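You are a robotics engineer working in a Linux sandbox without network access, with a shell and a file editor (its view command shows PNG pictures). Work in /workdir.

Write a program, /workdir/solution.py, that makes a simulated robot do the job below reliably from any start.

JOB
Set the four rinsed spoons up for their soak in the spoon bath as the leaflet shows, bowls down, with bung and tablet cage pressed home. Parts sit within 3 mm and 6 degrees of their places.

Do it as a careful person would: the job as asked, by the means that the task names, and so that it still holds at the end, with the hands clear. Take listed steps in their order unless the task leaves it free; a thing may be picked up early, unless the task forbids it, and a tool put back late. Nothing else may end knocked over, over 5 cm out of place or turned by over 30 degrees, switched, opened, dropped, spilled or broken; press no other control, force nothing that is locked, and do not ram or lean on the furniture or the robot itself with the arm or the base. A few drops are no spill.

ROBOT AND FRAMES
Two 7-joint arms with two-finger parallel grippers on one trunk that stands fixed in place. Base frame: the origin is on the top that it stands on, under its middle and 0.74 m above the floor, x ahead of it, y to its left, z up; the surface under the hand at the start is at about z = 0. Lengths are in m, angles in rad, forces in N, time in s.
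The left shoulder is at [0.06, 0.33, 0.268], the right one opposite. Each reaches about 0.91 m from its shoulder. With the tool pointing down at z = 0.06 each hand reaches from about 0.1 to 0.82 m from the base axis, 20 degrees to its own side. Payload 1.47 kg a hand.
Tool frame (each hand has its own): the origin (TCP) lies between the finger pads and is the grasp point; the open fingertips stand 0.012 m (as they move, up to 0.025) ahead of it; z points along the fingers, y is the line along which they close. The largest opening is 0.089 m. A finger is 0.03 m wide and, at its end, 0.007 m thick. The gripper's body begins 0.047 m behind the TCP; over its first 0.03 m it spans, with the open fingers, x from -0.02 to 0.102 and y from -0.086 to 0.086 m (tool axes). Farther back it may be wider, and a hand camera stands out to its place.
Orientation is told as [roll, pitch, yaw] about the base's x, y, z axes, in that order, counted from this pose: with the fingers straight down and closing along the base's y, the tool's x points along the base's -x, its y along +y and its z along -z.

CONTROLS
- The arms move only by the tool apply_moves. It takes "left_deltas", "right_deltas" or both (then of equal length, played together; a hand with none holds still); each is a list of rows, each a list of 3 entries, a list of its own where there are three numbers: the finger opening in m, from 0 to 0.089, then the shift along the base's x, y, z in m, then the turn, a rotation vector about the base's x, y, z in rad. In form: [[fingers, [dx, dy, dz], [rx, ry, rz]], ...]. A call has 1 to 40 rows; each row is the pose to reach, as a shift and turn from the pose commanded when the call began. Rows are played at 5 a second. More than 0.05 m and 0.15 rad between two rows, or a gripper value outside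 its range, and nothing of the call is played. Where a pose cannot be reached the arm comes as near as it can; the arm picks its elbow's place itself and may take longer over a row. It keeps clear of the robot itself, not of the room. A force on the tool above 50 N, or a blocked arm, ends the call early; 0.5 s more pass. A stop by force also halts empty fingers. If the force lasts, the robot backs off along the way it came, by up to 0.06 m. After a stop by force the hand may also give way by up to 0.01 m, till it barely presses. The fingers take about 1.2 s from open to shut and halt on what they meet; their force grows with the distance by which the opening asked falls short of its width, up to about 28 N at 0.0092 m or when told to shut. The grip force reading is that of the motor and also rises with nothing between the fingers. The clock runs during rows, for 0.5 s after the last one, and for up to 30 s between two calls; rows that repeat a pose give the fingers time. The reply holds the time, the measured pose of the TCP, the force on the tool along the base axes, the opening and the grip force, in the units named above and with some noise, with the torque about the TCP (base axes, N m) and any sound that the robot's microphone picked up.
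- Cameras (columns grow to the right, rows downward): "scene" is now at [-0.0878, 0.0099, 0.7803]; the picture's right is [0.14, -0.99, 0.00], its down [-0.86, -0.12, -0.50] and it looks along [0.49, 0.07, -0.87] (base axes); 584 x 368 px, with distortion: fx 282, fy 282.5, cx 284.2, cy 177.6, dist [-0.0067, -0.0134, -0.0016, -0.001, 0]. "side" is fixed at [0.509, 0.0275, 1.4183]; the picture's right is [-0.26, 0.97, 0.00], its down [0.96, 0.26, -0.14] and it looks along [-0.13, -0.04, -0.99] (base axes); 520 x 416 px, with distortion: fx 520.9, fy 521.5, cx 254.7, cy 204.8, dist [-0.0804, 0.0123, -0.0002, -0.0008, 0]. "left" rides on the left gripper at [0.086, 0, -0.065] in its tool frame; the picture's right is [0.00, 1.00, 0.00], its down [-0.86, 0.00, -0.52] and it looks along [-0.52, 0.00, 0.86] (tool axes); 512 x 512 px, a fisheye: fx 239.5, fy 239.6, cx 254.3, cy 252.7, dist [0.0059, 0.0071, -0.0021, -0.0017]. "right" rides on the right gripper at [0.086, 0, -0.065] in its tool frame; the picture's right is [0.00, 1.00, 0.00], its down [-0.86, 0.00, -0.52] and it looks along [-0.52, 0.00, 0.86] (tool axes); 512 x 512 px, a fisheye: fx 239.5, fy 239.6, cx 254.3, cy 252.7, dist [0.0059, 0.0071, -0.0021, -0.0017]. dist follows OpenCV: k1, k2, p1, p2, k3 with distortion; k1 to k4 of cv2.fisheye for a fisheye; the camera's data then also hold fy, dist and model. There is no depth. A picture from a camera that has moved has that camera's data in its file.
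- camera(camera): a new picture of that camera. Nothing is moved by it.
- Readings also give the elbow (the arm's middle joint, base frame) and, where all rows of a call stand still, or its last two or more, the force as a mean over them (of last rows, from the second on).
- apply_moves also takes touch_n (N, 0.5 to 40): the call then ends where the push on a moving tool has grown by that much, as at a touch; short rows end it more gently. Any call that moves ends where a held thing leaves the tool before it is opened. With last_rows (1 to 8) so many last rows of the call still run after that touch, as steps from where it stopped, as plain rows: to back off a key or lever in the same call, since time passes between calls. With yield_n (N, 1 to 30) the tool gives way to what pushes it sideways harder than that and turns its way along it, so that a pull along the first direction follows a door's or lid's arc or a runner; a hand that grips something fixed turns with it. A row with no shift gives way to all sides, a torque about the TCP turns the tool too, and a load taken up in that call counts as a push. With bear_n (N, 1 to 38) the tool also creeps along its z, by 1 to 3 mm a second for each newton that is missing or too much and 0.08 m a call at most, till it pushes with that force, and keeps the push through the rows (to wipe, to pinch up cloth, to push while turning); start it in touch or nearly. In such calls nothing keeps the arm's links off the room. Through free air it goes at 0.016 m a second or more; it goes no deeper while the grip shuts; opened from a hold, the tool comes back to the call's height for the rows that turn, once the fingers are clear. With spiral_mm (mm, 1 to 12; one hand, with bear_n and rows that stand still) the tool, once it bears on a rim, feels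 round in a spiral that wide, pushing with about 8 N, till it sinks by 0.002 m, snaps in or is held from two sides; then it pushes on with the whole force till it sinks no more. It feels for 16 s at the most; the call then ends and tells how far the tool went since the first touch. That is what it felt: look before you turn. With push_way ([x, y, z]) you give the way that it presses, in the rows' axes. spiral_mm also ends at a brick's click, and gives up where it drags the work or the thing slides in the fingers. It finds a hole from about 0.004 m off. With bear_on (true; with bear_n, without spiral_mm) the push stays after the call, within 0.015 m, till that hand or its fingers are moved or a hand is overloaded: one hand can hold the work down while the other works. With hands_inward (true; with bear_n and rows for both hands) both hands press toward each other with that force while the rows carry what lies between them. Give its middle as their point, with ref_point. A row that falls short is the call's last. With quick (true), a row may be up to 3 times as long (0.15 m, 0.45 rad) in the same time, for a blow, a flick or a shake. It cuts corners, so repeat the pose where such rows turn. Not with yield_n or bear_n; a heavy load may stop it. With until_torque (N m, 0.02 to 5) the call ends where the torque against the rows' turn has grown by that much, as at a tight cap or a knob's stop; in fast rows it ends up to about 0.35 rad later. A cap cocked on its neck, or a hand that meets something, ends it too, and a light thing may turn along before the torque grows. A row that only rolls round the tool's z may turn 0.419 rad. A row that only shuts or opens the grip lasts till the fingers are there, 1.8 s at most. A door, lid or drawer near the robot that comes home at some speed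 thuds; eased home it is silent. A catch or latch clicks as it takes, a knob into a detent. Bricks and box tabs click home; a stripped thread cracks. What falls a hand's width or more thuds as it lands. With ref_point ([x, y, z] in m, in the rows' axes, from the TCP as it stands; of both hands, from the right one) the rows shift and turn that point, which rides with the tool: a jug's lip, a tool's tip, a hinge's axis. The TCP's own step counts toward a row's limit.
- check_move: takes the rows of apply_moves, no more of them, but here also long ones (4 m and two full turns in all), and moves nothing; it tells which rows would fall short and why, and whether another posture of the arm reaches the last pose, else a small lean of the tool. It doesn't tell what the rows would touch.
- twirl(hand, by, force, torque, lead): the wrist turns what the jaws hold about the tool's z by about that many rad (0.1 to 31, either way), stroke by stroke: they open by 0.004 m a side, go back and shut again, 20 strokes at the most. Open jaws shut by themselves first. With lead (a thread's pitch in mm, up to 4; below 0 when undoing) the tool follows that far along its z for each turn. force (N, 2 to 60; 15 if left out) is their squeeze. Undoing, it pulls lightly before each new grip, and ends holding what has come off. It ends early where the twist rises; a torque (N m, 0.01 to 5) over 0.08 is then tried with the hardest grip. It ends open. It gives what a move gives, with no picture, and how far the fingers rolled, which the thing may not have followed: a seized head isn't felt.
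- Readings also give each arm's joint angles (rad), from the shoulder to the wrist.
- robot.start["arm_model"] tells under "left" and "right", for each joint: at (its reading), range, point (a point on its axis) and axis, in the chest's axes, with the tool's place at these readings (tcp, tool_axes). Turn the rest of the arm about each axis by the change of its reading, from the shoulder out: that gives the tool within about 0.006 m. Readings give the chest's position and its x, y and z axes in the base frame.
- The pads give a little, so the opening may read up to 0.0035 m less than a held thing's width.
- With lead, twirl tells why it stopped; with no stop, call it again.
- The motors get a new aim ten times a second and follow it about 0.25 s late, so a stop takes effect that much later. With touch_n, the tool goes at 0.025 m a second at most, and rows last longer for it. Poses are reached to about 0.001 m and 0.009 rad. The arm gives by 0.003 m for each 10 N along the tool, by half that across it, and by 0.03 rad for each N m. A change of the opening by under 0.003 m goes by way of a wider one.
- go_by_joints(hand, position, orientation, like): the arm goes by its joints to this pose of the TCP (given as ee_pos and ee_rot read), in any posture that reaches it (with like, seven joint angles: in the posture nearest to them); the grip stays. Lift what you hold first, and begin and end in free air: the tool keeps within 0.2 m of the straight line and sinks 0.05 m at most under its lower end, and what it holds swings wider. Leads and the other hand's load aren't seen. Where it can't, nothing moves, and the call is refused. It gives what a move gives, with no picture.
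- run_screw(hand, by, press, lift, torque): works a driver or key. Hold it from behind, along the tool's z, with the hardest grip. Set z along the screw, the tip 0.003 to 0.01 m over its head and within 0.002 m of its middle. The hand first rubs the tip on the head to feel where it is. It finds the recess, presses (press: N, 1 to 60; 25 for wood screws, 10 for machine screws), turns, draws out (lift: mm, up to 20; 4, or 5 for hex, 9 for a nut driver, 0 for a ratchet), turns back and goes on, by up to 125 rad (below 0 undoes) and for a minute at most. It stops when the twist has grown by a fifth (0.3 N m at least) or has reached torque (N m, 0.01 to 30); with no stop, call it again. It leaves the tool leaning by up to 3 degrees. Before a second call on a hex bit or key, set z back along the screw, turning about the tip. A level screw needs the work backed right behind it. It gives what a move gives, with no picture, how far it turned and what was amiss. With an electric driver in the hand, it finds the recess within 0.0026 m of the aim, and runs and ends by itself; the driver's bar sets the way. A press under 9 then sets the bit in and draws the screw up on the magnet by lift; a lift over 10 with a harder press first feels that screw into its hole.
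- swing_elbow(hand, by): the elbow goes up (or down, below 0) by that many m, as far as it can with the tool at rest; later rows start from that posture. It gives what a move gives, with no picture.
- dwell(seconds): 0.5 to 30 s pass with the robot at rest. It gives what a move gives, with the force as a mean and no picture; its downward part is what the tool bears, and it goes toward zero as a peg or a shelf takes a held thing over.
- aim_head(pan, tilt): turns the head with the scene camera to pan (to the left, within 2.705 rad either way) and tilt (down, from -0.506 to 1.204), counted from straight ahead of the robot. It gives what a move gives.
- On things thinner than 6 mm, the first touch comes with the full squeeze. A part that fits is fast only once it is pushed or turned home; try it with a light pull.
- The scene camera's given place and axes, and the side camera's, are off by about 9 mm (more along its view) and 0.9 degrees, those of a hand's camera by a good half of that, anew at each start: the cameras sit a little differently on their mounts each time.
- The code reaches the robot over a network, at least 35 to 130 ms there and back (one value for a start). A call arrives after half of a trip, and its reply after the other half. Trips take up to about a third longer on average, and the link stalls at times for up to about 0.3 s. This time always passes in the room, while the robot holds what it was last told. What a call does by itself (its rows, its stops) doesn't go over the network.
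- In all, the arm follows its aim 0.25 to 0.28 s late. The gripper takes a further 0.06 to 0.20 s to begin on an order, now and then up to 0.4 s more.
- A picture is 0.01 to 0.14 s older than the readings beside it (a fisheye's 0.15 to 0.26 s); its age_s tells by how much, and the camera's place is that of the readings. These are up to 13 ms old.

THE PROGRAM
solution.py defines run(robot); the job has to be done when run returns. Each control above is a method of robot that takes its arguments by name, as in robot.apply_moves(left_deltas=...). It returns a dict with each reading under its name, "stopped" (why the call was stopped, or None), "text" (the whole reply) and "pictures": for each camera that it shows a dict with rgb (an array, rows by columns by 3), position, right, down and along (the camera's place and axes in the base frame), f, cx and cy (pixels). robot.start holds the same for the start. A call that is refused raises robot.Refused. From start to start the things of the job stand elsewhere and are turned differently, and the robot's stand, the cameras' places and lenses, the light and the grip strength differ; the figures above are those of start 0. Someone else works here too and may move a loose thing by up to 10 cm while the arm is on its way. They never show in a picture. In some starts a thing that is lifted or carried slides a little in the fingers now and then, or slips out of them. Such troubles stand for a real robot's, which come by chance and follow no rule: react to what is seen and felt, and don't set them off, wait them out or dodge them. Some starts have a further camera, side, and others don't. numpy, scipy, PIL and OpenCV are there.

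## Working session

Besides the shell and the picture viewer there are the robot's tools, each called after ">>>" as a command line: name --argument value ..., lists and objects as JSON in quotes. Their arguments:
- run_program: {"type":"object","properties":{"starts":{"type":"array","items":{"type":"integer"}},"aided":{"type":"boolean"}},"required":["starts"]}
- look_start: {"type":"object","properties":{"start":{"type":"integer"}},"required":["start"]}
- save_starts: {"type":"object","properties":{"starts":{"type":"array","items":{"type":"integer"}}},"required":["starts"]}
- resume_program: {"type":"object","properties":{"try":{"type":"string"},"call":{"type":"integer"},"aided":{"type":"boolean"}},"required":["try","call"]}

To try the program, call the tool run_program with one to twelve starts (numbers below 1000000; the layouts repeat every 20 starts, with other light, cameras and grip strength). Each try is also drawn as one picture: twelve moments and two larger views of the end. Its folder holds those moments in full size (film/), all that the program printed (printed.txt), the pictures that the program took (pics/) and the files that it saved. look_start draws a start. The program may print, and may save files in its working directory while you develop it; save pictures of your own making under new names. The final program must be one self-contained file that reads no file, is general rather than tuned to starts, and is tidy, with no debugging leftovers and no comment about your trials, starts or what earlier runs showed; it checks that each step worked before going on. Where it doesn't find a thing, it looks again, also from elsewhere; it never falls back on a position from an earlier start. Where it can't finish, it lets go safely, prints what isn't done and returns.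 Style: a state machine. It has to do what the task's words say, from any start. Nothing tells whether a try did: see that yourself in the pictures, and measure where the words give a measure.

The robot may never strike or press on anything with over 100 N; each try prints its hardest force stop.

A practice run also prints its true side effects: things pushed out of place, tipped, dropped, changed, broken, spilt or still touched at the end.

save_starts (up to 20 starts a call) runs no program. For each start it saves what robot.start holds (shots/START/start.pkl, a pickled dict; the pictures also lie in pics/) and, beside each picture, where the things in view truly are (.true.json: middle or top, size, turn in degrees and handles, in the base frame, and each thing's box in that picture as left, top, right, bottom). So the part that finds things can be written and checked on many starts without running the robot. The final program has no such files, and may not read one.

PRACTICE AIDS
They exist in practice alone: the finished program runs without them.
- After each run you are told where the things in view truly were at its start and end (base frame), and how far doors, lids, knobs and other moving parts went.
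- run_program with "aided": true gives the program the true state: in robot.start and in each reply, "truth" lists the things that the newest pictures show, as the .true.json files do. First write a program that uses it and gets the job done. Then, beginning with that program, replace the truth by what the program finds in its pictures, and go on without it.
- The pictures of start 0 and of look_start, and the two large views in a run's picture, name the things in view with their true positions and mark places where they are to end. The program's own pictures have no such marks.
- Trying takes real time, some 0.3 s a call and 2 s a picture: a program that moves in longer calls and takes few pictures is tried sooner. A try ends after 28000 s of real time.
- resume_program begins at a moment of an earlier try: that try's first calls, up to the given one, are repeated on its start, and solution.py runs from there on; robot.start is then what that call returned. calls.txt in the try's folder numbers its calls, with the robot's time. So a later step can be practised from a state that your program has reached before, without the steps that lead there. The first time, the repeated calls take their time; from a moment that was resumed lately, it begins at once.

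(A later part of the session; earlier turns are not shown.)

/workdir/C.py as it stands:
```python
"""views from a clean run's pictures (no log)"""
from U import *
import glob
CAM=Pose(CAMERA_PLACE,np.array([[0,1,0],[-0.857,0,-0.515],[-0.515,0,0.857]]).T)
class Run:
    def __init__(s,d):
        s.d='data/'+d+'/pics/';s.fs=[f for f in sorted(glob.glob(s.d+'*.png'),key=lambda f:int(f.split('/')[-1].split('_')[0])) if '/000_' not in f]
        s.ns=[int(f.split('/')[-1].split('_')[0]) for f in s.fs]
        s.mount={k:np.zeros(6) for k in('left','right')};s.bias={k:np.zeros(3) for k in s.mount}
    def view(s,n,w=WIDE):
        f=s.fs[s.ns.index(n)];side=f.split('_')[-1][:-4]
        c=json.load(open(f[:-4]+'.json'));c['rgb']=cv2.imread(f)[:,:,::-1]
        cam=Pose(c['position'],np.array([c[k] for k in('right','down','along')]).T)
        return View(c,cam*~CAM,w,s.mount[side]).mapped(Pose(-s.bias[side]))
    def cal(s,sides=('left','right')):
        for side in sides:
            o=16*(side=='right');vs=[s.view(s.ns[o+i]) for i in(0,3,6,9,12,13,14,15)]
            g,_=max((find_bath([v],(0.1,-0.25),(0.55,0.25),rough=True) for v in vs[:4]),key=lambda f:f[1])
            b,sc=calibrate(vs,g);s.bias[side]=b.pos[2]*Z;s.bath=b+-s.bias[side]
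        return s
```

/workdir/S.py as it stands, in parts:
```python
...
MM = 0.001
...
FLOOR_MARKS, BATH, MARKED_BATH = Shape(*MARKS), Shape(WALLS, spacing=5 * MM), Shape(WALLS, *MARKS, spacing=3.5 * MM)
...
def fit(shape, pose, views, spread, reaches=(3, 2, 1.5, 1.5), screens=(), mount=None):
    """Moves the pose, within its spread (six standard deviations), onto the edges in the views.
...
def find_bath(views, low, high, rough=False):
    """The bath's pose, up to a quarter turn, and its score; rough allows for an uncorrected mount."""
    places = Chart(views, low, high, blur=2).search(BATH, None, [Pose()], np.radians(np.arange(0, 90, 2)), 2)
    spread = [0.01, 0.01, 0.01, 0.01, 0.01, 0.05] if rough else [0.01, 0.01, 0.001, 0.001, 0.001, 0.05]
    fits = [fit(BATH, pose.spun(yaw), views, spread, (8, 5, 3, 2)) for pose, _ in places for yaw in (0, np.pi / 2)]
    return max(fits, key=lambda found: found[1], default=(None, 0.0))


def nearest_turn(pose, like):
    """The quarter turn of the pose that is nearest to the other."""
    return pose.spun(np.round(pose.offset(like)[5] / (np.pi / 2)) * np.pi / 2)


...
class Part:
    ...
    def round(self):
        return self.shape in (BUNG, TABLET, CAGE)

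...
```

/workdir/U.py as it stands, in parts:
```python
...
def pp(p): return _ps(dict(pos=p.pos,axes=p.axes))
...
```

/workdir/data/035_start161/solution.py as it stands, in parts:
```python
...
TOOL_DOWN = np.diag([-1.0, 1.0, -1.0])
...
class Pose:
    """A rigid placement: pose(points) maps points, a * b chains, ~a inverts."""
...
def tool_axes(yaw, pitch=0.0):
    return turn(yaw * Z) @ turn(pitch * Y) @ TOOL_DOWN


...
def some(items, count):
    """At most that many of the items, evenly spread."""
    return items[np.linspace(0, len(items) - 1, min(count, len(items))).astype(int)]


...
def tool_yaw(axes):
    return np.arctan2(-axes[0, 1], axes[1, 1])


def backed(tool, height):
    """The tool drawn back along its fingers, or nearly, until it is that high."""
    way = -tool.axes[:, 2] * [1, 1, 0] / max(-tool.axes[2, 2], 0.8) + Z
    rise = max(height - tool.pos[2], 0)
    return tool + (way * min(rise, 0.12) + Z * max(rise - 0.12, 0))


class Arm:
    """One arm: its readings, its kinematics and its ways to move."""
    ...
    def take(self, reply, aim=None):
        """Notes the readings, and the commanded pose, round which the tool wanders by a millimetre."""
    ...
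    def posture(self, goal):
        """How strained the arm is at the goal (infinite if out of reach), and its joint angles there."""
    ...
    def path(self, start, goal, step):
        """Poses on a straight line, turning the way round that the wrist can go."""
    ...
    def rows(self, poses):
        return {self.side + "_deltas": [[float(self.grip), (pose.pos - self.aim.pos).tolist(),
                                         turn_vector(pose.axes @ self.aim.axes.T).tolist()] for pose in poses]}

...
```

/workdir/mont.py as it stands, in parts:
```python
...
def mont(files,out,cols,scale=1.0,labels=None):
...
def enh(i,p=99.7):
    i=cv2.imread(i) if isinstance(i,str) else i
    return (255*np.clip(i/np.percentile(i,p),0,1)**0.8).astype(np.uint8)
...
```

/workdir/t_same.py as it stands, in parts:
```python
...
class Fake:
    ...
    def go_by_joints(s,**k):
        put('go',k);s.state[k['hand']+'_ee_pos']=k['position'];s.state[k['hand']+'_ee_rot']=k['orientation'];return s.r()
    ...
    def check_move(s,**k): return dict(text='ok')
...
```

View /workdir/pics/a.png

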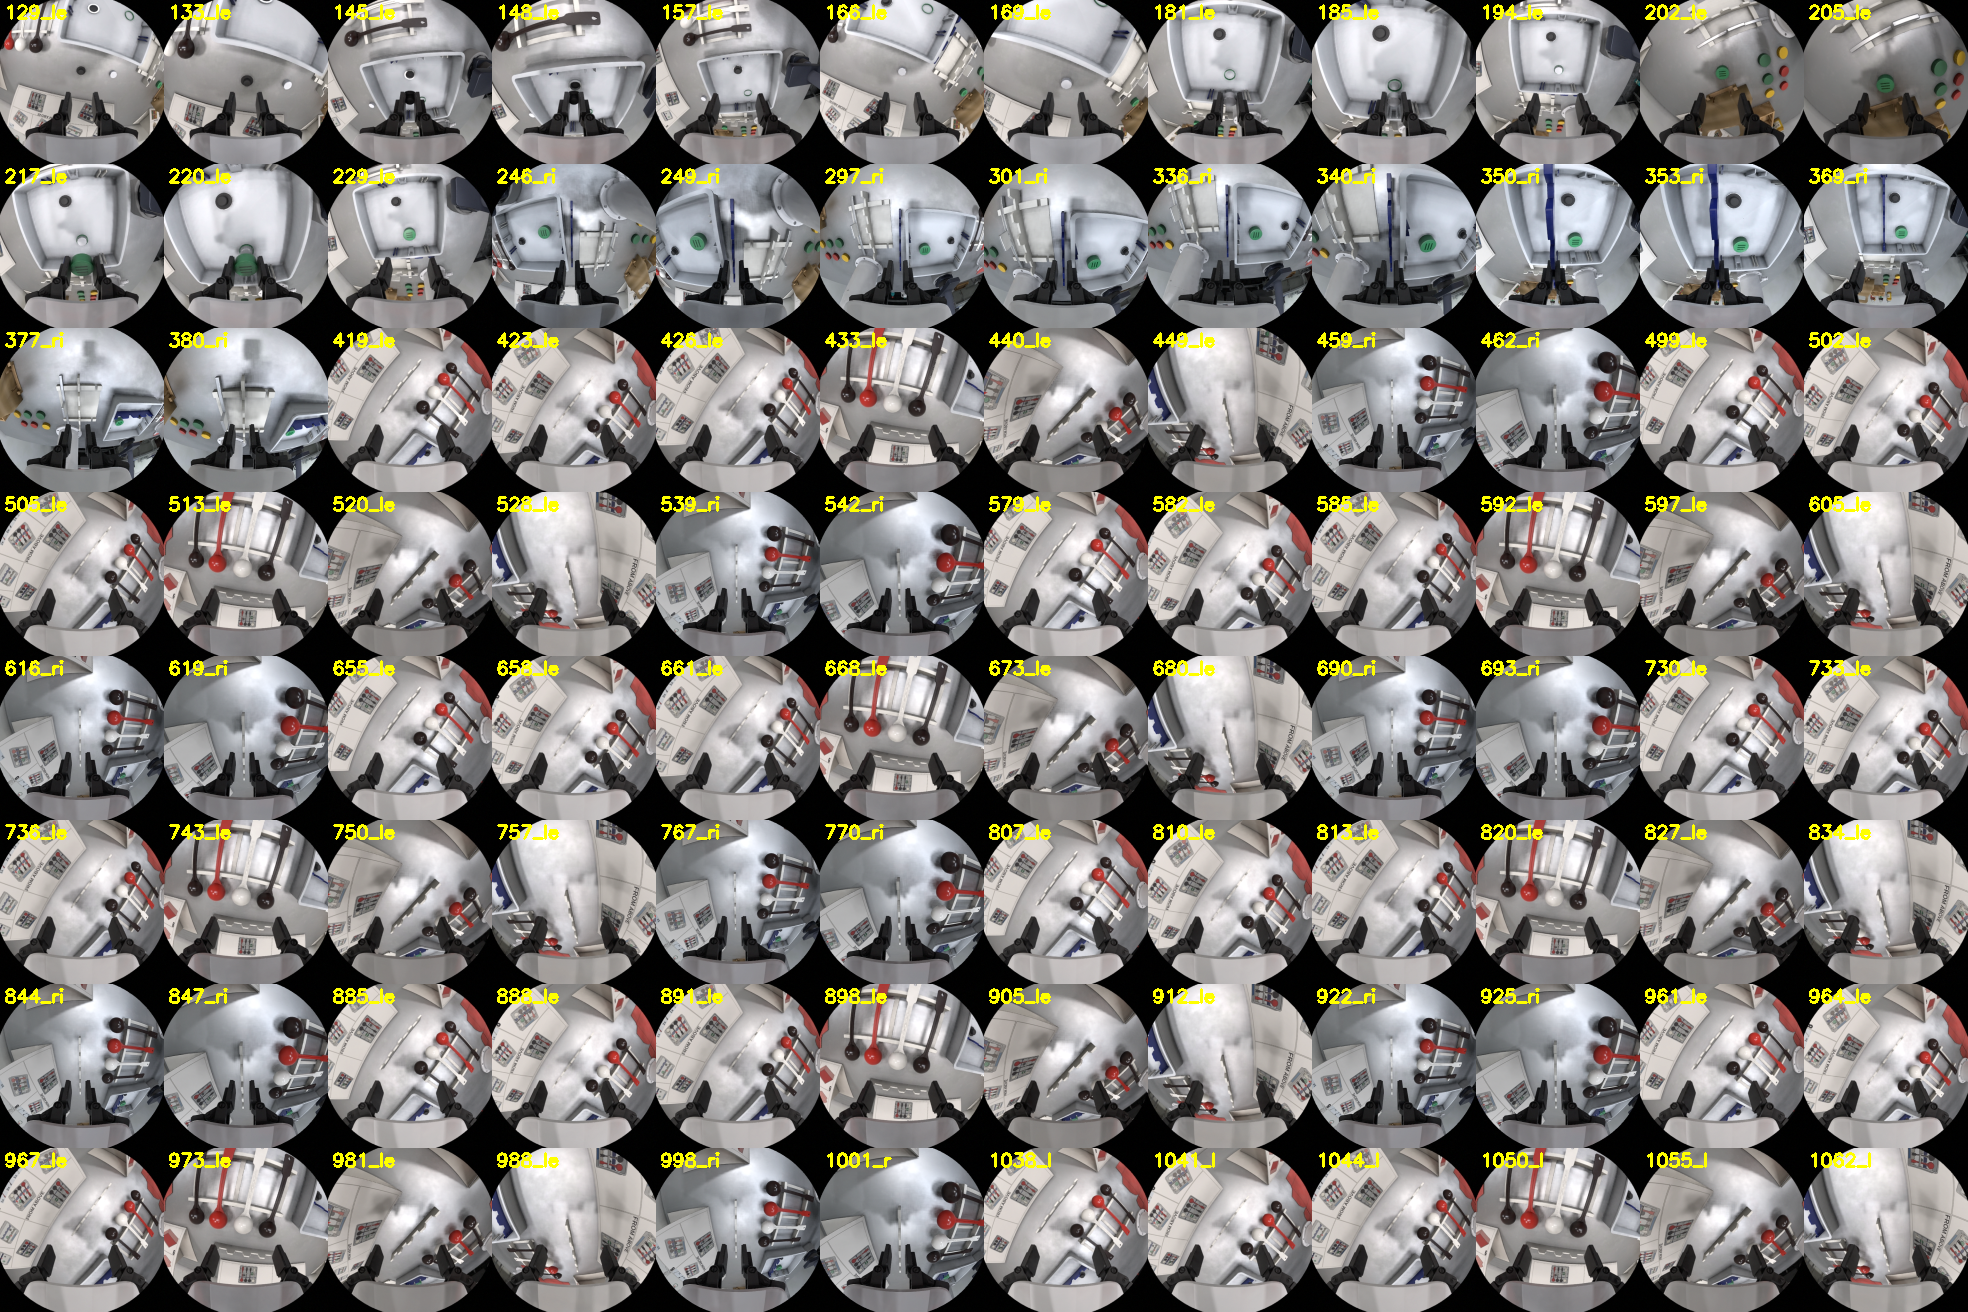

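```bash
cd /workdir; awk '{printf "%s:%s:%s ", $1,$2,substr($4,1,5)}' data/035_start165/calls.txt | tr ' ' '\n' | sed -n 215,470p | tr '\n' ' '; python3 -c "
from mont import *
a=[f'data/035_start165/pics/{n}_right.png' for n in (246,249,297,301,336,340,350,369,1258,1261,1275,1286)]
mont([enh(f) for f in a],'pics/a.png',4,0.9,[f[-14:-9] for f in a])
"
```

```text
215:272.1:dwell 216:272.1:camer 217:275.1:apply 218:276.2:dwell 219:276.2:camer 220:277.1:apply 221:278.7:apply 222:280.3:apply 223:280.8:check 224:280.9:check 225:281.1:check 226:281.3:check 227:281.4:check 228:281.6:check 229:281.8:check 230:282.2:check 231:282.2:check 232:282.3:check 233:282.5:check 234:282.7:check 235:282.8:check 236:282.8:check 237:283.1:check 238:283.1:check 239:283.3:check 240:283.4:check 241:283.5:check 242:283.6:check 243:283.7:check 244:283.8:check 245:283.9:check 246:283.9:check 247:284.0:check 248:284.1:check 249:284.2:check 250:284.2:check 251:284.3:check 252:284.4:check 253:284.5:check 254:284.6:check 255:284.8:check 256:284.9:check 257:284.9:check 258:285.0:check 259:285.1:check 260:285.2:check 261:286.0:apply 262:290.7:go_by 263:290.7:check 264:292.3:apply 265:293.4:dwell 266:293.4:camer 267:296.6:apply 268:297.7:dwell 269:297.7:camer 270:298.6:apply 271:300.2:apply 272:301.8:apply 273:302.3:check 274:302.5:check 275:302.7:check 276:302.9:check 277:303.1:check 278:303.3:check 279:303.4:check 280:303.6:check 281:303.6:check 282:303.9:check 283:303.9:check 284:304.2:check 285:304.4:check 286:304.5:check 287:304.6:check 288:304.7:check 289:304.9:check 290:305.0:check 291:305.2:check 292:305.3:check 293:305.4:check 294:305.4:check 295:305.6:check 296:305.6:check 297:305.7:check 298:305.8:check 299:305.9:check 300:306.1:check 301:307.4:apply 302:308.3:apply 303:309.4:dwell 304:309.5:camer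 305:312.5:apply 306:313.6:dwell 307:313.6:camer 308:314.4:apply 309:317.4:apply 310:318.6:apply 311:319.4:apply 312:321.1:apply 313:321.2:check 314:321.3:check 315:324.5:apply 316:325.5:dwell 317:325.6:camer 318:326.8:apply 319:327.9:dwell 320:327.9:camer 321:329.7:apply 322:331.4:apply 323:334.8:apply 324:336.1:apply 325:338.5:apply 326:339.7:apply 327:341.1:apply 328:343.8:apply 329:345.4:apply 330:347.2:apply 331:349.2:apply 332:350.5:apply 333:351.5:dwell 334:351.6:camer 335:353.1:check 336:353.2:check 337:353.3:check 338:353.5:check 339:356.7:apply 340:357.4:apply 341:358.5:dwell 342:358.6:camer 343:361.8:apply 344:362.8:dwell 345:362.9:camer 346:363.7:apply 347:366.6:apply 348:367.4:apply 349:368.8:apply 350:369.6:apply 351:371.3:apply 352:371.4:check 353:371.7:check 354:371.7:check 355:371.8:check 356:371.9:check 357:371.9:check 358:372.0:check 359:373.9:apply 360:378.5:go_by 361:379.4:apply 362:379.6:check 363:379.7:check 364:384.1:apply 365:385.6:apply 366:388.8:apply 367:392.8:apply 368:394.6:apply 369:396.7:apply 370:398.3:apply 371:400.6:go_by 372:400.7:check 373:400.8:check 374:404.1:apply 375:405.3:apply 376:406.3:apply 377:407.3:dwell 378:407.4:camer 379:408.8:apply 380:409.9:dwell 381:409.9:camer 382:411.3:apply 383:412.4:dwell 384:412.4:camer 385:439.3:check 386:439.4:check 387:444.1:apply 388:445.1:apply 389:446.1:dwell 390:446.2:camer 391:446.3:check 392:446.4:check 393:447.4:apply 394:451.3:apply 395:452.2:apply 396:453.3:dwell 397:453.4:camer 398:453.5:check 399:453.7:check 400:455.0:apply 401:459.6:apply 402:461.3:apply 403:462.2:apply 404:463.3:dwell 405:463.4:camer 406:467.3:apply 407:471.9:go_by 408:472.0:check 409:472.0:check 410:472.1:check 411:472.2:check 412:477.6:apply 413:478.8:apply 414:479.8:dwell 415:479.9:camer 416:483.1:apply 417:484.2:dwell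 418:484.2:camer 419:485.1:apply 420:488.1:apply 421:489.4:apply 422:490.2:apply 423:492.0:apply 424:492.1:check 425:492.6:check 426:492.7:check 427:492.8:check 428:492.8:check 429:492.9:check 430:492.9:check 431:494.7:apply 432:499.1:go_by 433:500.0:apply 434:500.3:check 435:500.4:check 436:504.8:apply 437:506.1:apply 438:509.4:apply 439:513.0:apply 440:514.7:apply 441:516.7:apply 442:518.3:apply 443:520.2:go_by 444:520.3:check 445:520.4:check 446:523.9:apply 447:525.1:apply 448:526.1:dwell 449:526.2:camer 450:527.6:apply 451:528.6:dwell 452:528.7:camer 453:530.1:apply 454:531.2:dwell 455:531.2:camer 456:559.4:check 457:559.5:check 458:564.3:apply 459:565.1:apply 460:566.2:apply 461:567.3:dwell 462:567.3:camer 463:567.4:check 464:567.5:check 465:568.6:apply 466:572.6:apply 467:573.6:apply 468:574.7:dwell 469:574.8:camer 470:574.9:check 
```

View /workdir/pics/a.png

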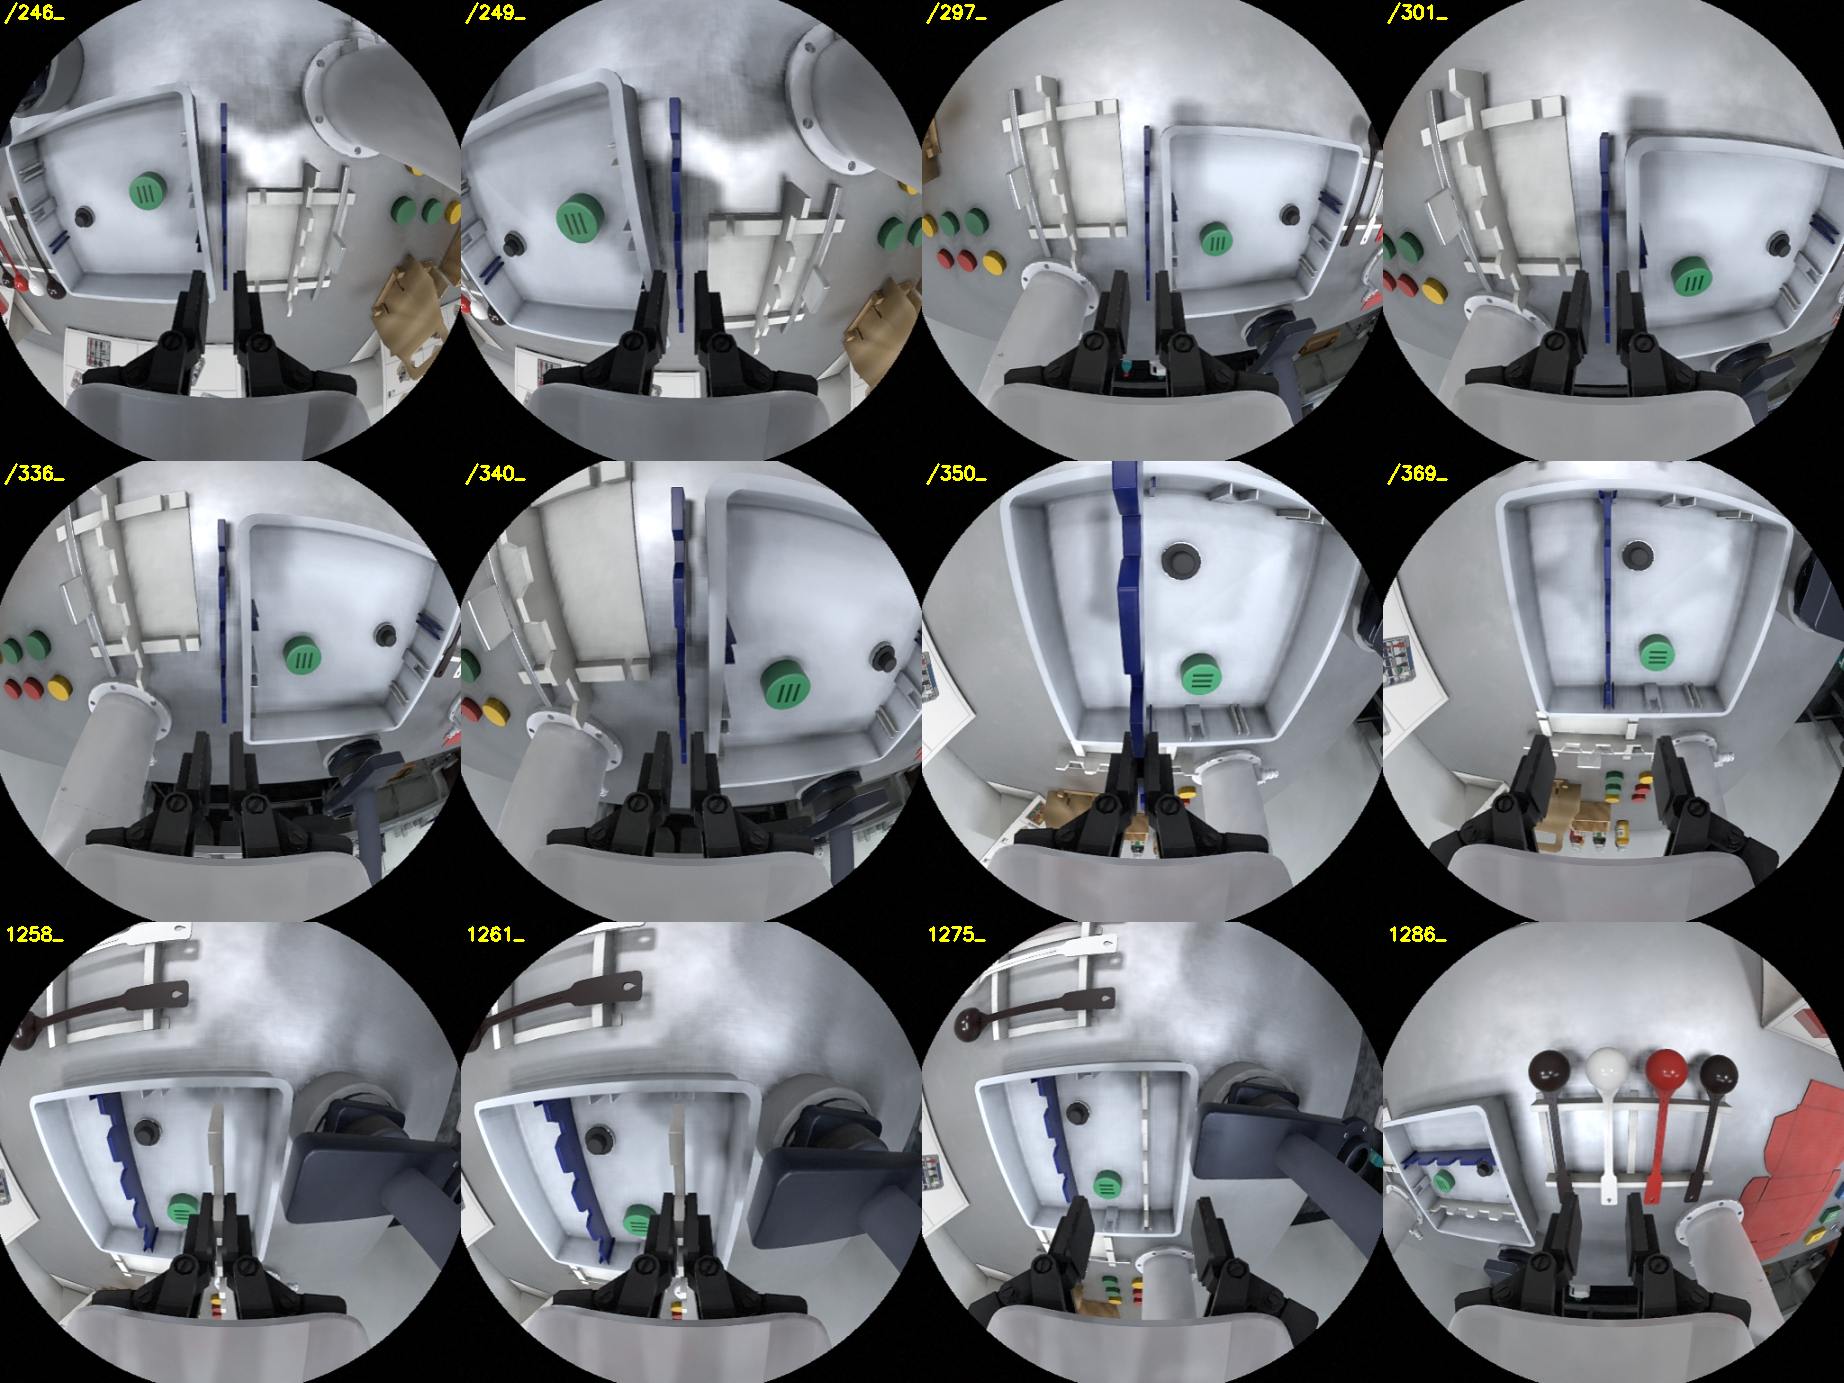

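```bash
cd /workdir; cat > t_165.py <<'E'
from C import *
r=Run('035_start165').cal();b=r.bath;print(pp(b))
for n in (145,157,181,194,217,220,229,246,249,297,301,336,340,350,369,1258):
    v=r.view(n,0.03)
    g,s=find_bath([v],b.pos-0.1,b.pos+0.1)
    p,s=fit(MARKED_BATH,nearest_turn(g,b),[v],[5*MM,5*MM,.7*MM,.001,.001,.03],(4,2.5,1.5))
    print(n,pp(p),round(s,2),'tool',pp(v.tool))
E
python3 t_165.py; cat tmp_probe.py | head -40; cat src/dbg.py; cat build.sh
```

```text
[173.7  67.5   0. ] y-88.2 t0.2
145 [173.8  65.8   0.1] y-88.2 t0.1 0.71 tool [184.8  18.1 116.7] y-95.7 t178.8
157 [173.8  65.3  -0.4] y-88.2 t0.0 0.63 tool [183.7  12.6 159.3] y-95.6 t179.0
181 [173.8  64.8  -0.2] y-88.2 t0.1 0.72 tool [155.6 112.6 115.3] y-86.0 t179.0
194 [174.2  64.6  -0.4] y-88.2 t0.0 0.73 tool [158.5 108.8 159.4] y-85.5 t178.8
217 [173.9  64.6  -0.1] y-88.1 t0.1 0.73 tool [156.9 111.4 111.4] y-94.3 t178.9
220 [210.2   8.    0.9] y-88.0 t0.0 0.12 tool [157.7 111.3  66.3] y-94.3 t178.8
229 [174.   65.   -0.3] y-88.1 t0.0 0.67 tool [154.8 111.5 157.6] y-94.3 t178.9
246 [180.3  67.8  -1.4] y-91.7 t0.0 0.31 tool [178.6 190.4 147.3] y178.5 t178.7
249 [175.3  75.6   2.4] y-86.3 t0.0 0.21 tool [179.9 194.8  86.6] y178.5 t178.9
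297 [180.8  73.6   5.2] y-88.1 t0.1 0.49 tool [198.2 193.7 148. ] y-1.6 t179.1
301 [175.   74.8   4. ] y-90.5 t0.1 0.35 tool [198.7 192.5  86.4] y-1.7 t179.1
336 [173.5  66.1  -0.1] y-88.2 t0.1 0.71 tool [165.4 191.5 144.1] y-1.5 t168.7
340 [172.8  73.6   2.8] y-87.1 t0.0 0.32 tool [154.  192.   85.8] y-1.5 t168.8
350 [173.1  74.    0.3] y-88.2 t0.0 0.53 tool [207.1 100.9 121.7] y-88.0 t168.2
369 [173.7  66.7   0. ] y-88.2 t0.0 0.71 tool [208.4 100.8 160.2] y-88.0 t168.6
1258 [180.1  68.7  -4.5] y-88.2 t0.0 0.63 tool [111.8  23.6 122. ] y-88.0 t178.9

def run(robot):
    L, R = Arm(robot, 'left'), Arm(robot, 'right')
    def truth(arm, name):
        r = robot.camera(camera='scene'); r2 = robot.camera(camera=arm.side)
        ts = [t for t in r['truth'] + r2['truth'] if t['name'] == name]
        return ts[0] if ts else None
    def show(t): return t and (t['centre'], t['yaw'], t['tilt'], t['foot_top_z'])
    def drag(arm, name, point, top, yaw, shift, force=4, step=0.004):
        arm.grip = 0.0
        tool = Pose([*point[:2], top], tool_axes(yaw)).back(tip_reach(0))
        arm.rise(); arm.swing(tool + 0.2 * Z); arm.move(tool + 0.02 * Z)
        before = truth(arm, name)
        arm.move(tool + -3 * MM * Z, 0.0015, touch_n=2); z0 = arm.tool.pos[2] - tool.pos[2]; t0 = arm.reply['time']
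        arm.move(arm.aim + shift, step, bear_n=force)
        print(name, 'touch %.1f' % (z0 * 1000), 'end z %.1f' % ((arm.tool.pos[2] - tool.pos[2]) * 1000), 'F', arm.force, arm.reply['stopped'], 'dt %.1f' % (arm.reply['time'] - t0), 'moved', (arm.tool.pos - tool.pos).round(3))
        arm.move(arm.aim + 0.12 * Z)
        after = truth(arm, name); print('   ', show(before), '->', show(after))
        return after
    L.park()
    t = drag(R, 'sterilising tablet', [0.472, -0.097], 0.0126, np.pi, np.array([0, -0.06, 0]))
    drag(R, 'sterilising tablet', np.array(t['centre']) + [0.019, 0, 0], 0.0126, np.pi, np.array([0.0, 0.06, 0]), 2)
    t = drag(R, 'drain bung', [0.194 - 0.002, -0.128 + 0.012], 0.0167, -np.pi / 2, np.array([-0.03, 0.005, 0]))
    # lay a spoon on the table
    R.rise(); R.grip = 0.026; tool = Pose([0.2965, -0.207, 0.023], tool_axes(np.pi)).back(tip_reach(0.009))
    R.swing(tool + 0.2 * Z); R.move(tool + 0.03 * Z); R.move(tool, 0.004, touch_n=4); R.fingers(0); R.move(R.aim + 0.08 * Z)
    R.move(Pose([0.47, -0.25, R.aim.pos[2]], tool_axes(-np.pi / 2))); R.move(R.aim + -0.105 * Z, 0.005, touch_n=3); R.fingers(0.03); R.move(R.aim + 0.15 * Z)
    t = truth(R, 'white dosing spoon'); print(show(t))
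    ax = heading(np.radians(t['yaw']))
    t = drag(R, 'white dosing spoon', np.array(t['centre']) + 0.0 * ax, 0.003, np.pi, 0.06 * ax)
    ax = heading(np.radians(t['yaw']))
    t = drag(R, 'white dosing spoon', np.array(t['centre']) + 0.075 * ax, 0.022, np.pi, -0.06 * ax)
    ax = heading(np.radians(t['yaw']))
    t = drag(R, 'white dosing spoon', np.array(t['centre']) + 0.02 * ax, 0.003, np.pi, np.array([0.04, 0, 0]))
    R.park()
    t = drag(L, 'tablet cage', [0.474, 0.195], 0.017, np.pi, np.array([0.03, 0.09, 0]))
    L.rise(); L.grip = 0.026; tool = Pose([0.284, 0.18, 0.02], tool_axes(np.pi)).back(tip_reach(0.005))
    L.swing(tool + 0.2 * Z); L.move(tool + 0.03 * Z); L.move(tool, 0.004, touch_n=4); L.fingers(0); L.move(L.aim + 0.08 * Z)
    L.move(Pose([0.47, 0.12, L.aim.pos[2]], tool_axes(np.pi / 2))); L.move(Pose(L.aim.pos - 0.07 * Z, turn(0.6 * Y) @ L.aim.axes), 0.005, touch_n=3); L.fingers(0.07); L.move(L.aim + 0.15 * Z)
    t = truth(L, 'blue comb'); print(show(t))


import json, time as _time, traceback, pickle, random as _random
LOG = []
TAG = ['']
JOB = []
DROP = {}
def _j(v):
    if isinstance(v, Pose): return dict(pos=v.pos.tolist(), axes=v.axes.tolist())
    if isinstance(v, np.ndarray): return v.tolist()
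    if isinstance(v, (np.floating, np.integer, np.bool_)): return v.item()
    if isinstance(v, (list, tuple)): return [_j(u) for u in v]
    if isinstance(v, dict): return {k: _j(u) for k, u in v.items()}
    if isinstance(v, (str, int, float, bool)) or v is None: return v
    return getattr(v, 'name', getattr(v, 'side', None))
def note(tag, **k): LOG.append(dict(tag=tag, **_j(k)))
class Spy:
    def __init__(self, robot): self.r, self.start, self.Refused, self.n, self.pic = robot, robot.start, robot.Refused, 0, 0
    def __getattr__(self, name):
        def call(**k):
            self.n += 1; job = JOB[0]; drop = False
            if name == 'apply_moves' and job.held is not None and TAG[0] == 'carry' and job.part.name in DROP and job.arm.side + '_deltas' in k:
                key = job.arm.side + '_deltas'; rows = k[key]; n = DROP[job.part.name]
                if n < len(rows):
                    rows = (rows + rows[-1:])[:n + 2]; drop = True; del DROP[job.part.name]
                    k[key] = [[job.arm.width + 0.01 if i >= n else r[0], r[1], r[2]] for i, r in enumerate(rows)]
                else: DROP[job.part.name] -= len(rows)
            try: r = getattr(self.r, name)(**k)
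            except self.Refused as e:
                note('refused', call=name, n=self.n, why=str(e)[:200]); raise
            if drop:
                self.n += 1; r = self.r.apply_moves(**{key: [[0, [0, 0, 0], [0, 0, 0]]]}); r['stopped'] = 'INJECTED drop'
            if name == 'camera':
                self.pic += 1; a = [a for a in job.arms if a.side == k['camera']][0]
                note(TAG[0], pic=self.pic, n=self.n, side=a.side, pos=a.tool.pos + a.bias, axes=a.tool.axes, w=a.width, truth=r.get('truth', []), mount=a.mount, bias=a.bias)
            elif name == 'check_move': note('check', n=self.n, text=r['text'])
            elif name != 'dwell':
                s = k.get('hand') or ('left' if 'left_deltas' in k else 'right')
                note('call', call=name, n=self.n, side=s, t=r['time'], pos=r[s + '_ee_pos'], rot=r[s + '_ee_rot'], w=r[s + '_grip_width'], F=r[s + '_ft_force'], T=r[s + '_torque'], aim=[a for a in job.arms if a.side == s][0].aim, last=(k.get(s + '_deltas') or [None])[-1], q=r[s + '_joint angles'], stop=r['stopped'], heard=r.get('heard'), goal=k.get('position'), gori=k.get('orientation'),
                     opt={a: b for a, b in k.items() if a in ('touch_n', 'bear_n', 'spiral_mm')}, text=[l for l in r['text'].split('\n') if not l.startswith(('left_', 'right_', 'chest', 'head', 'time', 'truth', 'stopped', 'heard')) and 'joints allow' not in l])
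            return r
        return call
def _state(name):
    f = getattr(Job, name)
    def g(self):
        TAG[0] = name; t = _time.process_time(); T = self.table
        note('state', state=name, name=self.part and self.part.name, n=self.arms[0].robot.n, pose=self.part and self.part.pose, level=self.part and self.part.level, bath=T.bath, held=self.held, seat=self.seat,
             **(dict(poses={p.name: p.pose for p in T.parts}, seated=[p.name for p in T.parts if p.seated]) if name in ('find', 'inspect', 'reach') else {}))
        try: r = f(self)
        except GiveUp as e:
            note('giveup', why=str(e))
            if not SKIP or self.held or name == 'survey': raise
            print('skip', e); self.part.seated = self.part.snaps = True; self.part.pose = Pose([2, 2, 0]); r = self.choose
        note('cpu', state=name, s=_time.process_time() - t)
        if name == 'survey' and len(T.clutter):
            note('parts', poses={p.name: p.pose for p in T.parts}, mounts={a.side: a.mount for a in self.arms}, bias={a.side: a.bias for a in self.arms}, bath=T.bath); np.savez('clutter.npz', clutter=T.clutter.astype(np.float32), fixtures=T.fixtures.astype(np.float32))
        if name == 'choose' and r == self.reach and self.part.name == UNTIL: return self.finish
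        if name == 'release': json.dump(LOG, open('log.json', 'w'))
        return r
    g.__name__ = name; setattr(Job, name, g)
for _n in 'survey choose find reach grip slide retreat withdraw offer take_over carry align feel insert missed release inspect put_back dropped stop finish'.split(): _state(_n)
def _spy(owner, name, show):
    f = getattr(owner, name) if owner else globals()[name]
    def g(*a, **k):
        r = f(*a, **k); note(name, **show(a, r)); return r
    setattr(owner, name, g) if owner else globals().__setitem__(name, g)
_spy(Job, 'plan', lambda a, r: dict(none=True) if r is None else dict(drag=r.drag, side=r.arm.side, tool=a[0].part.pose * r.hold, hold=r.hold, opening=r.opening, upright=r.upright, width=r.width, gap=clearance(a[0].part.pose * r.hold, r.opening, a[0].table.obstacles(a[0].part))))
_spy(Table, 'track_bath', lambda a, r: dict(ok=r, bath=a[0].bath))
_spy(None, 'held_pose', lambda a, r: dict(held=a[1], best=r))
_spy(Table, 'judged', lambda a, r: dict(name=a[1].name, found=[(s.quality, s.pose, s.level, s.promise) for s in r[:5]], views=len(a[3])))
_refine = refine
def refine(*a, **k):
    r = _refine(*a, **k)
    if TAG[0] not in ('survey', 'find'): note('refine', name=a[0].name, was=a[1], pose=r[0], score=r[1])
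    return r
def run(robot):
    job = Job(Spy(robot)); JOB.append(job)
    rnd = _random.Random(str(robot.start['left_joint angles']) + str(robot.start['pictures']['left']['cx']) + str(SEED))
    for p in rnd.sample([p for p in job.table.parts if any(w in p.name for w in INJECT)], COUNT): DROP[p.name] = rnd.randint(2, 16)
    try: job.run()
    except Exception: print(traceback.format_exc()[-900:])
    finally: json.dump(LOG, open('log.json', 'w'))
INJECT, COUNT, SEED, SKIP, UNTIL = [], 0, 0, False, None
#!/bin/bash
cd /workdir
if [ "$1" = final ]; then cat src/[a-z]_*.py > solution.py; else cat src/[a-z]_*.py src/dbg.py > solution.py; echo "$1" >> solution.py; fi
python3 -c "import solution" && wc -l solution.py
```

```bash
cd /workdir; cp solution.py solution_034.py; cp -r src old11; head -30 tmp_resume.py; cat > tmp_p2.py <<'E'


def run(robot):
    R = Arm(robot, 'right')
    R.grip = 0.0
    print(R.tool.pos.round(3), np.degrees(tool_yaw(R.tool.axes)), R.joints)
    def short(t): return ' | '.join(l for l in t.split('\n') if not l.startswith(('left_', 'right_', 'chest', 'head', 'time')))[:420]
    for yaw in (92, -88):
        for y in (0.063, 0.024):
            for z in (0.03, 0.075, 0.122, 0.2, 0.28):
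                goal = Pose([0.108, y, z], tool_axes(np.radians(yaw)))
                print(yaw, y, z, round(R.posture(goal)[0], 2), short(robot.check_move(**R.rows([goal]))['text']))
E
cat src/[a-z]_*.py tmp_p2.py > solution.py
```

```text
def run(robot):
    import sys; sys.path.insert(0, '/workdir'); import lv
    d = '/workdir/data/' + RUN; L = lv.load(d); m = [u for u in L if u['tag'] == 'parts'][0]
    robot = Spy(robot); robot.start = {**pickle.load(open('/workdir/shots/%d/start.pkl' % (int(RUN.split('start')[1]) % 20), 'rb')), **robot.start}
    job = Job(robot); JOB.append(job); T = job.table
    for a in job.arms: a.mount, a.bias = np.array(m['mounts'][a.side]), np.array(m['bias'][a.side]); a.take(robot.start)
    z = np.load(d + '/clutter.npz'); T.clutter, T.fixtures = z['clutter'].astype(float), z['fixtures'].astype(float)
    P = [e for e in L if 'pic' in e and e['tag'] == 'survey']
    def view(e):
        c = json.load(open(e['file'][:-4] + '.json')); c['rgb'] = cv2.imread(e['file'])[:, :, ::-1]
        return View(c, Pose(e['pos'], e['axes']), e['w'], np.array(m['mounts'][e['side']])).mapped(Pose(-np.array(m['bias'][e['side']])))
    T.overview = [view(a) for a, b, c in zip(P, P[1:], P[2:]) if abs(np.linalg.norm(np.subtract(a['pos'], b['pos'])) - .04) < .005 and abs(np.linalg.norm(np.subtract(a['pos'], c['pos'])) - .04) < .005]
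    e = [e for e in L if e['tag'] == 'state' and 'poses' in e and e['n'] <= CALL][-1]; T.bath = Pose(**e['bath'])
    for p in T.parts:
        p.origin, p.pose, p.seated = Pose(**m['poses'][p.name]), Pose(**e['poses'][p.name]), p.name in e['seated']
        if p.name == e['name']: job.part, p.level, p.gripped = p, e['level'], True
    job.survey = job.choose
    try: job.run()
    except Exception: print(traceback.format_exc()[-900:])
    finally: json.dump(LOG, open('log.json', 'w'))
```

>>> resume_program --try "035_start165" --call 423

```text
start 165: the program ran to its end; ended at 495 s after 20 calls; force stops 0; side effects: sk tail is still touched; picture: runs/036_start165/film.png
truly, at the start (base frame, m): spoon bath middle [0.2, 0.051, 0.026], turned -88.0 degrees; sterilising tablet middle [0.343, 0.131, 0.007], turned -109.0 degrees; blue comb middle [0.178, 0.191, 0.017], turned -2.0 degrees; white comb middle [0.234, 0.275, 0.021], turned 0.0 degrees; steel weight bar middle [0.234, 0.32, 0.023], turned 0.0 degrees; white dosing spoon middle [0.234, -0.158, 0.034], turned 0.0 degrees; brown dosing spoon middle [0.234, -0.268, 0.034], turned 0.0 degrees; brown dosing spoon middle [0.234, -0.102, 0.034], turned 0.0 degrees; red dosing spoon middle [0.234, -0.213, 0.034], turned 0.0 degrees; drain bung middle [0.36, 0.032, 0.008], turned 145.0 degrees; tablet cage middle [0.311, 0.412, 0.009], turned -111.0 degrees; spoon soak leaflet middle [0.57, 0.001, 0.133], turned -88.0 degrees; handle board middle [0.349, 0.485, 0.089], turned 0.0 degrees; short divider middle [0.349, 0.525, 0.037], turned 0.0 degrees; short divider middle [0.349, 0.565, 0.037], turned 0.0 degrees; green bottle cap middle [0.186, 0.43, 0.008], turned 90.0 degrees
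truly, at the end (base frame, m): spoon bath middle [0.173, 0.066, 0.026], turned -88.0 degrees; sterilising tablet middle [0.156, 0.113, 0.013], turned -40.0 degrees; blue comb middle [0.208, 0.067, 0.023], turned -88.0 degrees; white comb middle [0.4, -0.114, 0.101], turned 90.0 degrees; steel weight bar middle [0.234, 0.32, 0.023], turned 0.0 degrees; white dosing spoon middle [0.234, -0.158, 0.034], turned 0.0 degrees; brown dosing spoon middle [0.234, -0.268, 0.034], turned 0.0 degrees; brown dosing spoon middle [0.234, -0.102, 0.034], turned 0.0 degrees; red dosing spoon middle [0.234, -0.213, 0.034], turned 0.0 degrees; drain bung middle [0.184, 0.016, 0.015], turned -146.0 degrees; tablet cage middle [0.156, 0.114, 0.015], turned -87.0 degrees; spoon soak leaflet middle [0.57, 0.001, 0.133], turned -88.0 degrees; handle board middle [0.349, 0.485, 0.089], turned 0.0 degrees; short divider middle [0.349, 0.525, 0.037], turned 0.0 degrees; red gift box left lid wing middle [0.22, -0.405, 0.002], turned to 0.0 degrees (shut 90.0, open 0.0); short divider middle [0.349, 0.565, 0.037], turned 0.0 degrees
truly, parts that move: red gift box lid flap turns from 90 (shut) to 0 (open) degrees: 0 at the start, 0 to 0 on the way, 0 at the end; red gift box lid turns from 90 (shut) to 0 (open) degrees: -0 at the start, -0 to -0 on the way, -0 at the end; red gift box left lid wing turns from 90 (shut) to 0 (open) degrees: 0 at the start, 0 to 0 on the way, 0 at the end; red gift box back wall turns from 90 (shut) to 0 (open) degrees: -0 at the start, -0 to -0 on the way, -0 at the end; red gift box left back ear turns from 90 (shut) to 0 (open) degrees: 0 at the start, 0 to 0 on the way, 0 at the end
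[ 0.399 -0.154  0.121] 89.782486497 [-1.061 -1.073  1.374  2.419  1.096  1.321  1.246]
92 0.063 0.03 1.84 every row is in reach
92 0.063 0.075 1.98 every row is in reach
92 0.063 0.122 1.91 every row is in reach
92 0.063 0.2 1.85 every row is in reach
92 0.063 0.28 1.84 every row is in reach
92 0.024 0.03 1.85 every row is in reach
92 0.024 0.075 1.84 every row is in reach
92 0.024 0.122 1.83 every row is in reach
92 0.024 0.2 1.82 every row is in reach
92 0.024 0.28 1.82 every row is in reach
-88 0.063 0.03 0.0 right hand would fall short: row 1 (row 1: the arm would meet the robot's body; short by 0.204 m and 1.693 rad; another posture of the arm reaches the last pose)
-88 0.063 0.075 0.0 right hand would fall short: row 1 (row 1: the arm would meet the robot's body; short by 0.199 m and 1.693 rad; another posture of the arm reaches the last pose)
-88 0.063 0.122 0.0 right hand would fall short: row 1 (row 1: the arm would meet the robot's body; short by 0.198 m and 1.693 rad; another posture of the arm reaches the last pose)
-88 0.063 0.2 0.0 right hand would fall short: row 1 (row 1: the arm would meet the robot's body; short by 0.202 m and 1.693 rad; another posture of the arm reaches the last pose)
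-88 0.063 0.28 0.0 right hand would fall short: row 1 (row 1: the arm would meet the robot's body; short by 0.215 m and 1.693 rad; another posture of the arm reaches the last pose)
-88 0.024 0.03 0.0 right hand would fall short: row 1 (row 1: the arm would meet the robot's body; short by 0.187 m and 1.658 rad; another posture of the arm reaches the last pose)
-88 0.024 0.075 0.0 right hand would fall short: row 1 (row 1: the arm would meet the robot's body; short by 0.183 m and 1.658 rad; another posture of the arm reaches the last pose)
-88 0.024 0.122 0.0 right hand would fall short: row 1 (row 1: the arm would meet the robot's body; short by 0.181 m and 1.658 rad; another posture of the arm reaches the last pose)
-88 0.024 0.2 0.0 right hand would fall short: row 1 (row 1: the arm would meet the robot's body; short by 0.186 m and 1.658 rad; another posture of the arm reaches the last pose)
-88 0.024 0.28 0.0 right hand would fall short: row 1 (row 1: the arm would meet the robot's body; short by 0.199 m and 1.658 rad; another posture of the arm reaches the last pose)
```

```bash
cd /workdir; cat > tmp_p2.py <<'E'


def run(robot):
    R = Arm(robot, 'right')
    R.grip = 0.0
    def short(t): return ' | '.join(l for l in t.split('\n') if not l.startswith(('left_', 'right_', 'chest', 'head', 'time')))[:330]
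    def follow(stops):
        poses = [pose for a, b in zip([R.aim, *stops], stops) for pose in R.path(a, b, 0.04)]
        poses = some(np.array(poses), 40)
        return len(poses), short(robot.check_move(**R.rows(poses))['text'])
    for x, y in ((0.108, 0.063), (0.108, 0.044), (0.108, 0.024), (0.118, 0.063), (0.128, 0.063)):
        goal = Pose([x, y, 0.122], tool_axes(np.radians(-88)))
        for h in (0.122, 0.2, 0.3):
            print(x, y, h, follow([backed(R.aim, h), Pose([0.36, -0.05, h], R.aim.axes), Pose([0.36, -0.05, h], goal.axes), backed(goal, h), goal]))
    goal = Pose([0.108, 0.063, 0.122], tool_axes(np.radians(-88)))
    for h in (0.28, 0.2, 0.122):
        end = backed(goal, h); _, q = R.posture(end)
        ang = Rotation.from_matrix(end.axes @ TOOL_DOWN).as_euler('xyz')
        for like in (dict(like=q.tolist()), {}):
            try:
                R.take(robot.go_by_joints(hand='right', position=end.pos.tolist(), orientation=ang.tolist(), **like)); print(h, 'went', R.joints, q.round(2)); print(follow([goal, goal + -0.08 * Z])); return
            except robot.Refused as e: print(h, bool(like), str(e)[:250])
E
cat src/[a-z]_*.py tmp_p2.py > solution.py
```

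```text
(no output)
```

>>> resume_program --try "035_start165" --call 423

```text
start 165: the program ran to its end; ended at 499 s after 17 calls; force stops 0; side effects: sk tail is still touched; picture: runs/037_start165/film.png
truly, at the start (base frame, m): spoon bath middle [0.2, 0.051, 0.026], turned -88.0 degrees; sterilising tablet middle [0.343, 0.131, 0.007], turned -109.0 degrees; blue comb middle [0.178, 0.191, 0.017], turned -2.0 degrees; white comb middle [0.234, 0.275, 0.021], turned 0.0 degrees; steel weight bar middle [0.234, 0.32, 0.023], turned 0.0 degrees; white dosing spoon middle [0.234, -0.158, 0.034], turned 0.0 degrees; brown dosing spoon middle [0.234, -0.268, 0.034], turned 0.0 degrees; brown dosing spoon middle [0.234, -0.102, 0.034], turned 0.0 degrees; red dosing spoon middle [0.234, -0.213, 0.034], turned 0.0 degrees; drain bung middle [0.36, 0.032, 0.008], turned 145.0 degrees; tablet cage middle [0.311, 0.412, 0.009], turned -111.0 degrees; spoon soak leaflet middle [0.57, 0.001, 0.133], turned -88.0 degrees; handle board middle [0.349, 0.485, 0.089], turned 0.0 degrees; short divider middle [0.349, 0.525, 0.037], turned 0.0 degrees; short divider middle [0.349, 0.565, 0.037], turned 0.0 degrees; green bottle cap middle [0.186, 0.43, 0.008], turned 90.0 degrees
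truly, at the end (base frame, m): spoon bath middle [0.173, 0.066, 0.026], turned -88.0 degrees; blue comb middle [0.208, 0.067, 0.023], turned -88.0 degrees; white comb middle [0.109, 0.024, 0.26], turned -88.0 degrees; steel weight bar middle [0.234, 0.32, 0.023], turned 0.0 degrees; white dosing spoon middle [0.234, -0.158, 0.034], turned 0.0 degrees; brown dosing spoon middle [0.234, -0.268, 0.034], turned 0.0 degrees; brown dosing spoon middle [0.234, -0.102, 0.034], turned 0.0 degrees; red dosing spoon middle [0.234, -0.213, 0.034], turned 0.0 degrees; drain bung middle [0.184, 0.016, 0.015], turned -146.0 degrees; tablet cage middle [0.156, 0.114, 0.015], turned -87.0 degrees; handle board middle [0.349, 0.485, 0.089], turned 0.0 degrees; short divider middle [0.349, 0.525, 0.037], turned 0.0 degrees; short divider middle [0.349, 0.565, 0.037], turned 0.0 degrees; green bottle cap middle [0.186, 0.5, 0.008], turned 90.0 degrees; yellow bottle cap middle [0.186, 0.57, 0.008], turned 90.0 degrees; green bottle cap middle [0.186, 0.43, 0.008], turned 90.0 degrees
truly, parts that move: red gift box left lid wing turns from 90 (shut) to 0 (open) degrees: 0 at the start, 0 to 0 on the way, 0 at the end
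 36, 37, 38, 39, 40 (row 32: the arm would meet the robot's body; short by 0.0 m and 1.553 rad; another posture of the arm reaches the last pose)")
0.108 0.044 0.3 (40, "right hand would fall short: row 30, 31, 32, 33, 34, 35, 36, 37, 38, 39, 40 (row 30: the arm would meet the robot's body; short by 0.0 m and 1.536 rad; another posture of the arm reaches the last pose)")
0.108 0.024 0.122 (39, "right hand would fall short: row 31, 32, 33, 34, 35, 36, 37, 38, 39 (row 31: the arm would meet the robot's body; short by 0.0 m and 1.536 rad; another posture of the arm reaches the last pose)")
0.108 0.024 0.2 (40, "right hand would fall short: row 32, 33, 34, 35, 36, 37, 38, 39, 40 (row 32: the arm would meet the robot's body; short by 0.0 m and 1.553 rad; another posture of the arm reaches the last pose)")
0.108 0.024 0.3 (40, "right hand would fall short: row 30, 31, 32, 33, 34, 35, 36, 37, 38, 39, 40 (row 30: the arm would meet the robot's body; short by 0.0 m and 1.536 rad; another posture of the arm reaches the last pose)")
0.118 0.063 0.122 (39, "right hand would fall short: row 31, 32, 33, 34, 35, 36, 37, 38, 39 (row 31: the arm would meet the robot's body; short by 0.0 m and 1.536 rad; another posture of the arm reaches the last pose)")
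0.118 0.063 0.2 (40, "right hand would fall short: row 32, 33, 34, 35, 36, 37, 38, 39, 40 (row 32: the arm would meet the robot's body; short by 0.0 m and 1.553 rad; another posture of the arm reaches the last pose)")
0.118 0.063 0.3 (40, "right hand would fall short: row 30, 31, 32, 33, 34, 35, 36, 37, 38, 39, 40 (row 30: the arm would meet the robot's body; short by 0.0 m and 1.536 rad; another posture of the arm reaches the last pose)")
0.128 0.063 0.122 (39, "right hand would fall short: row 31, 32, 33, 34, 35, 36, 37, 38, 39 (row 31: the arm would meet the robot's body; short by 0.0 m and 1.536 rad; another posture of the arm reaches the last pose)")
0.128 0.063 0.2 (40, "right hand would fall short: row 32, 33, 34, 35, 36, 37, 38, 39, 40 (row 32: the arm would meet the robot's body; short by 0.0 m and 1.553 rad; another posture of the arm reaches the last pose)")
0.128 0.063 0.3 (40, "right hand would fall short: row 30, 31, 32, 33, 34, 35, 36, 37, 38, 39, 40 (row 30: the arm would meet the robot's body; short by 0.0 m and 1.536 rad; another posture of the arm reaches the last pose)")
0.28 went [ 1.456 -0.276 -0.003  2.175 -0.003  1.243 -0.152] [ 1.45 -0.27 -0.    2.17  0.    1.24 -0.16]
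(7, 'every row is in reach')
```

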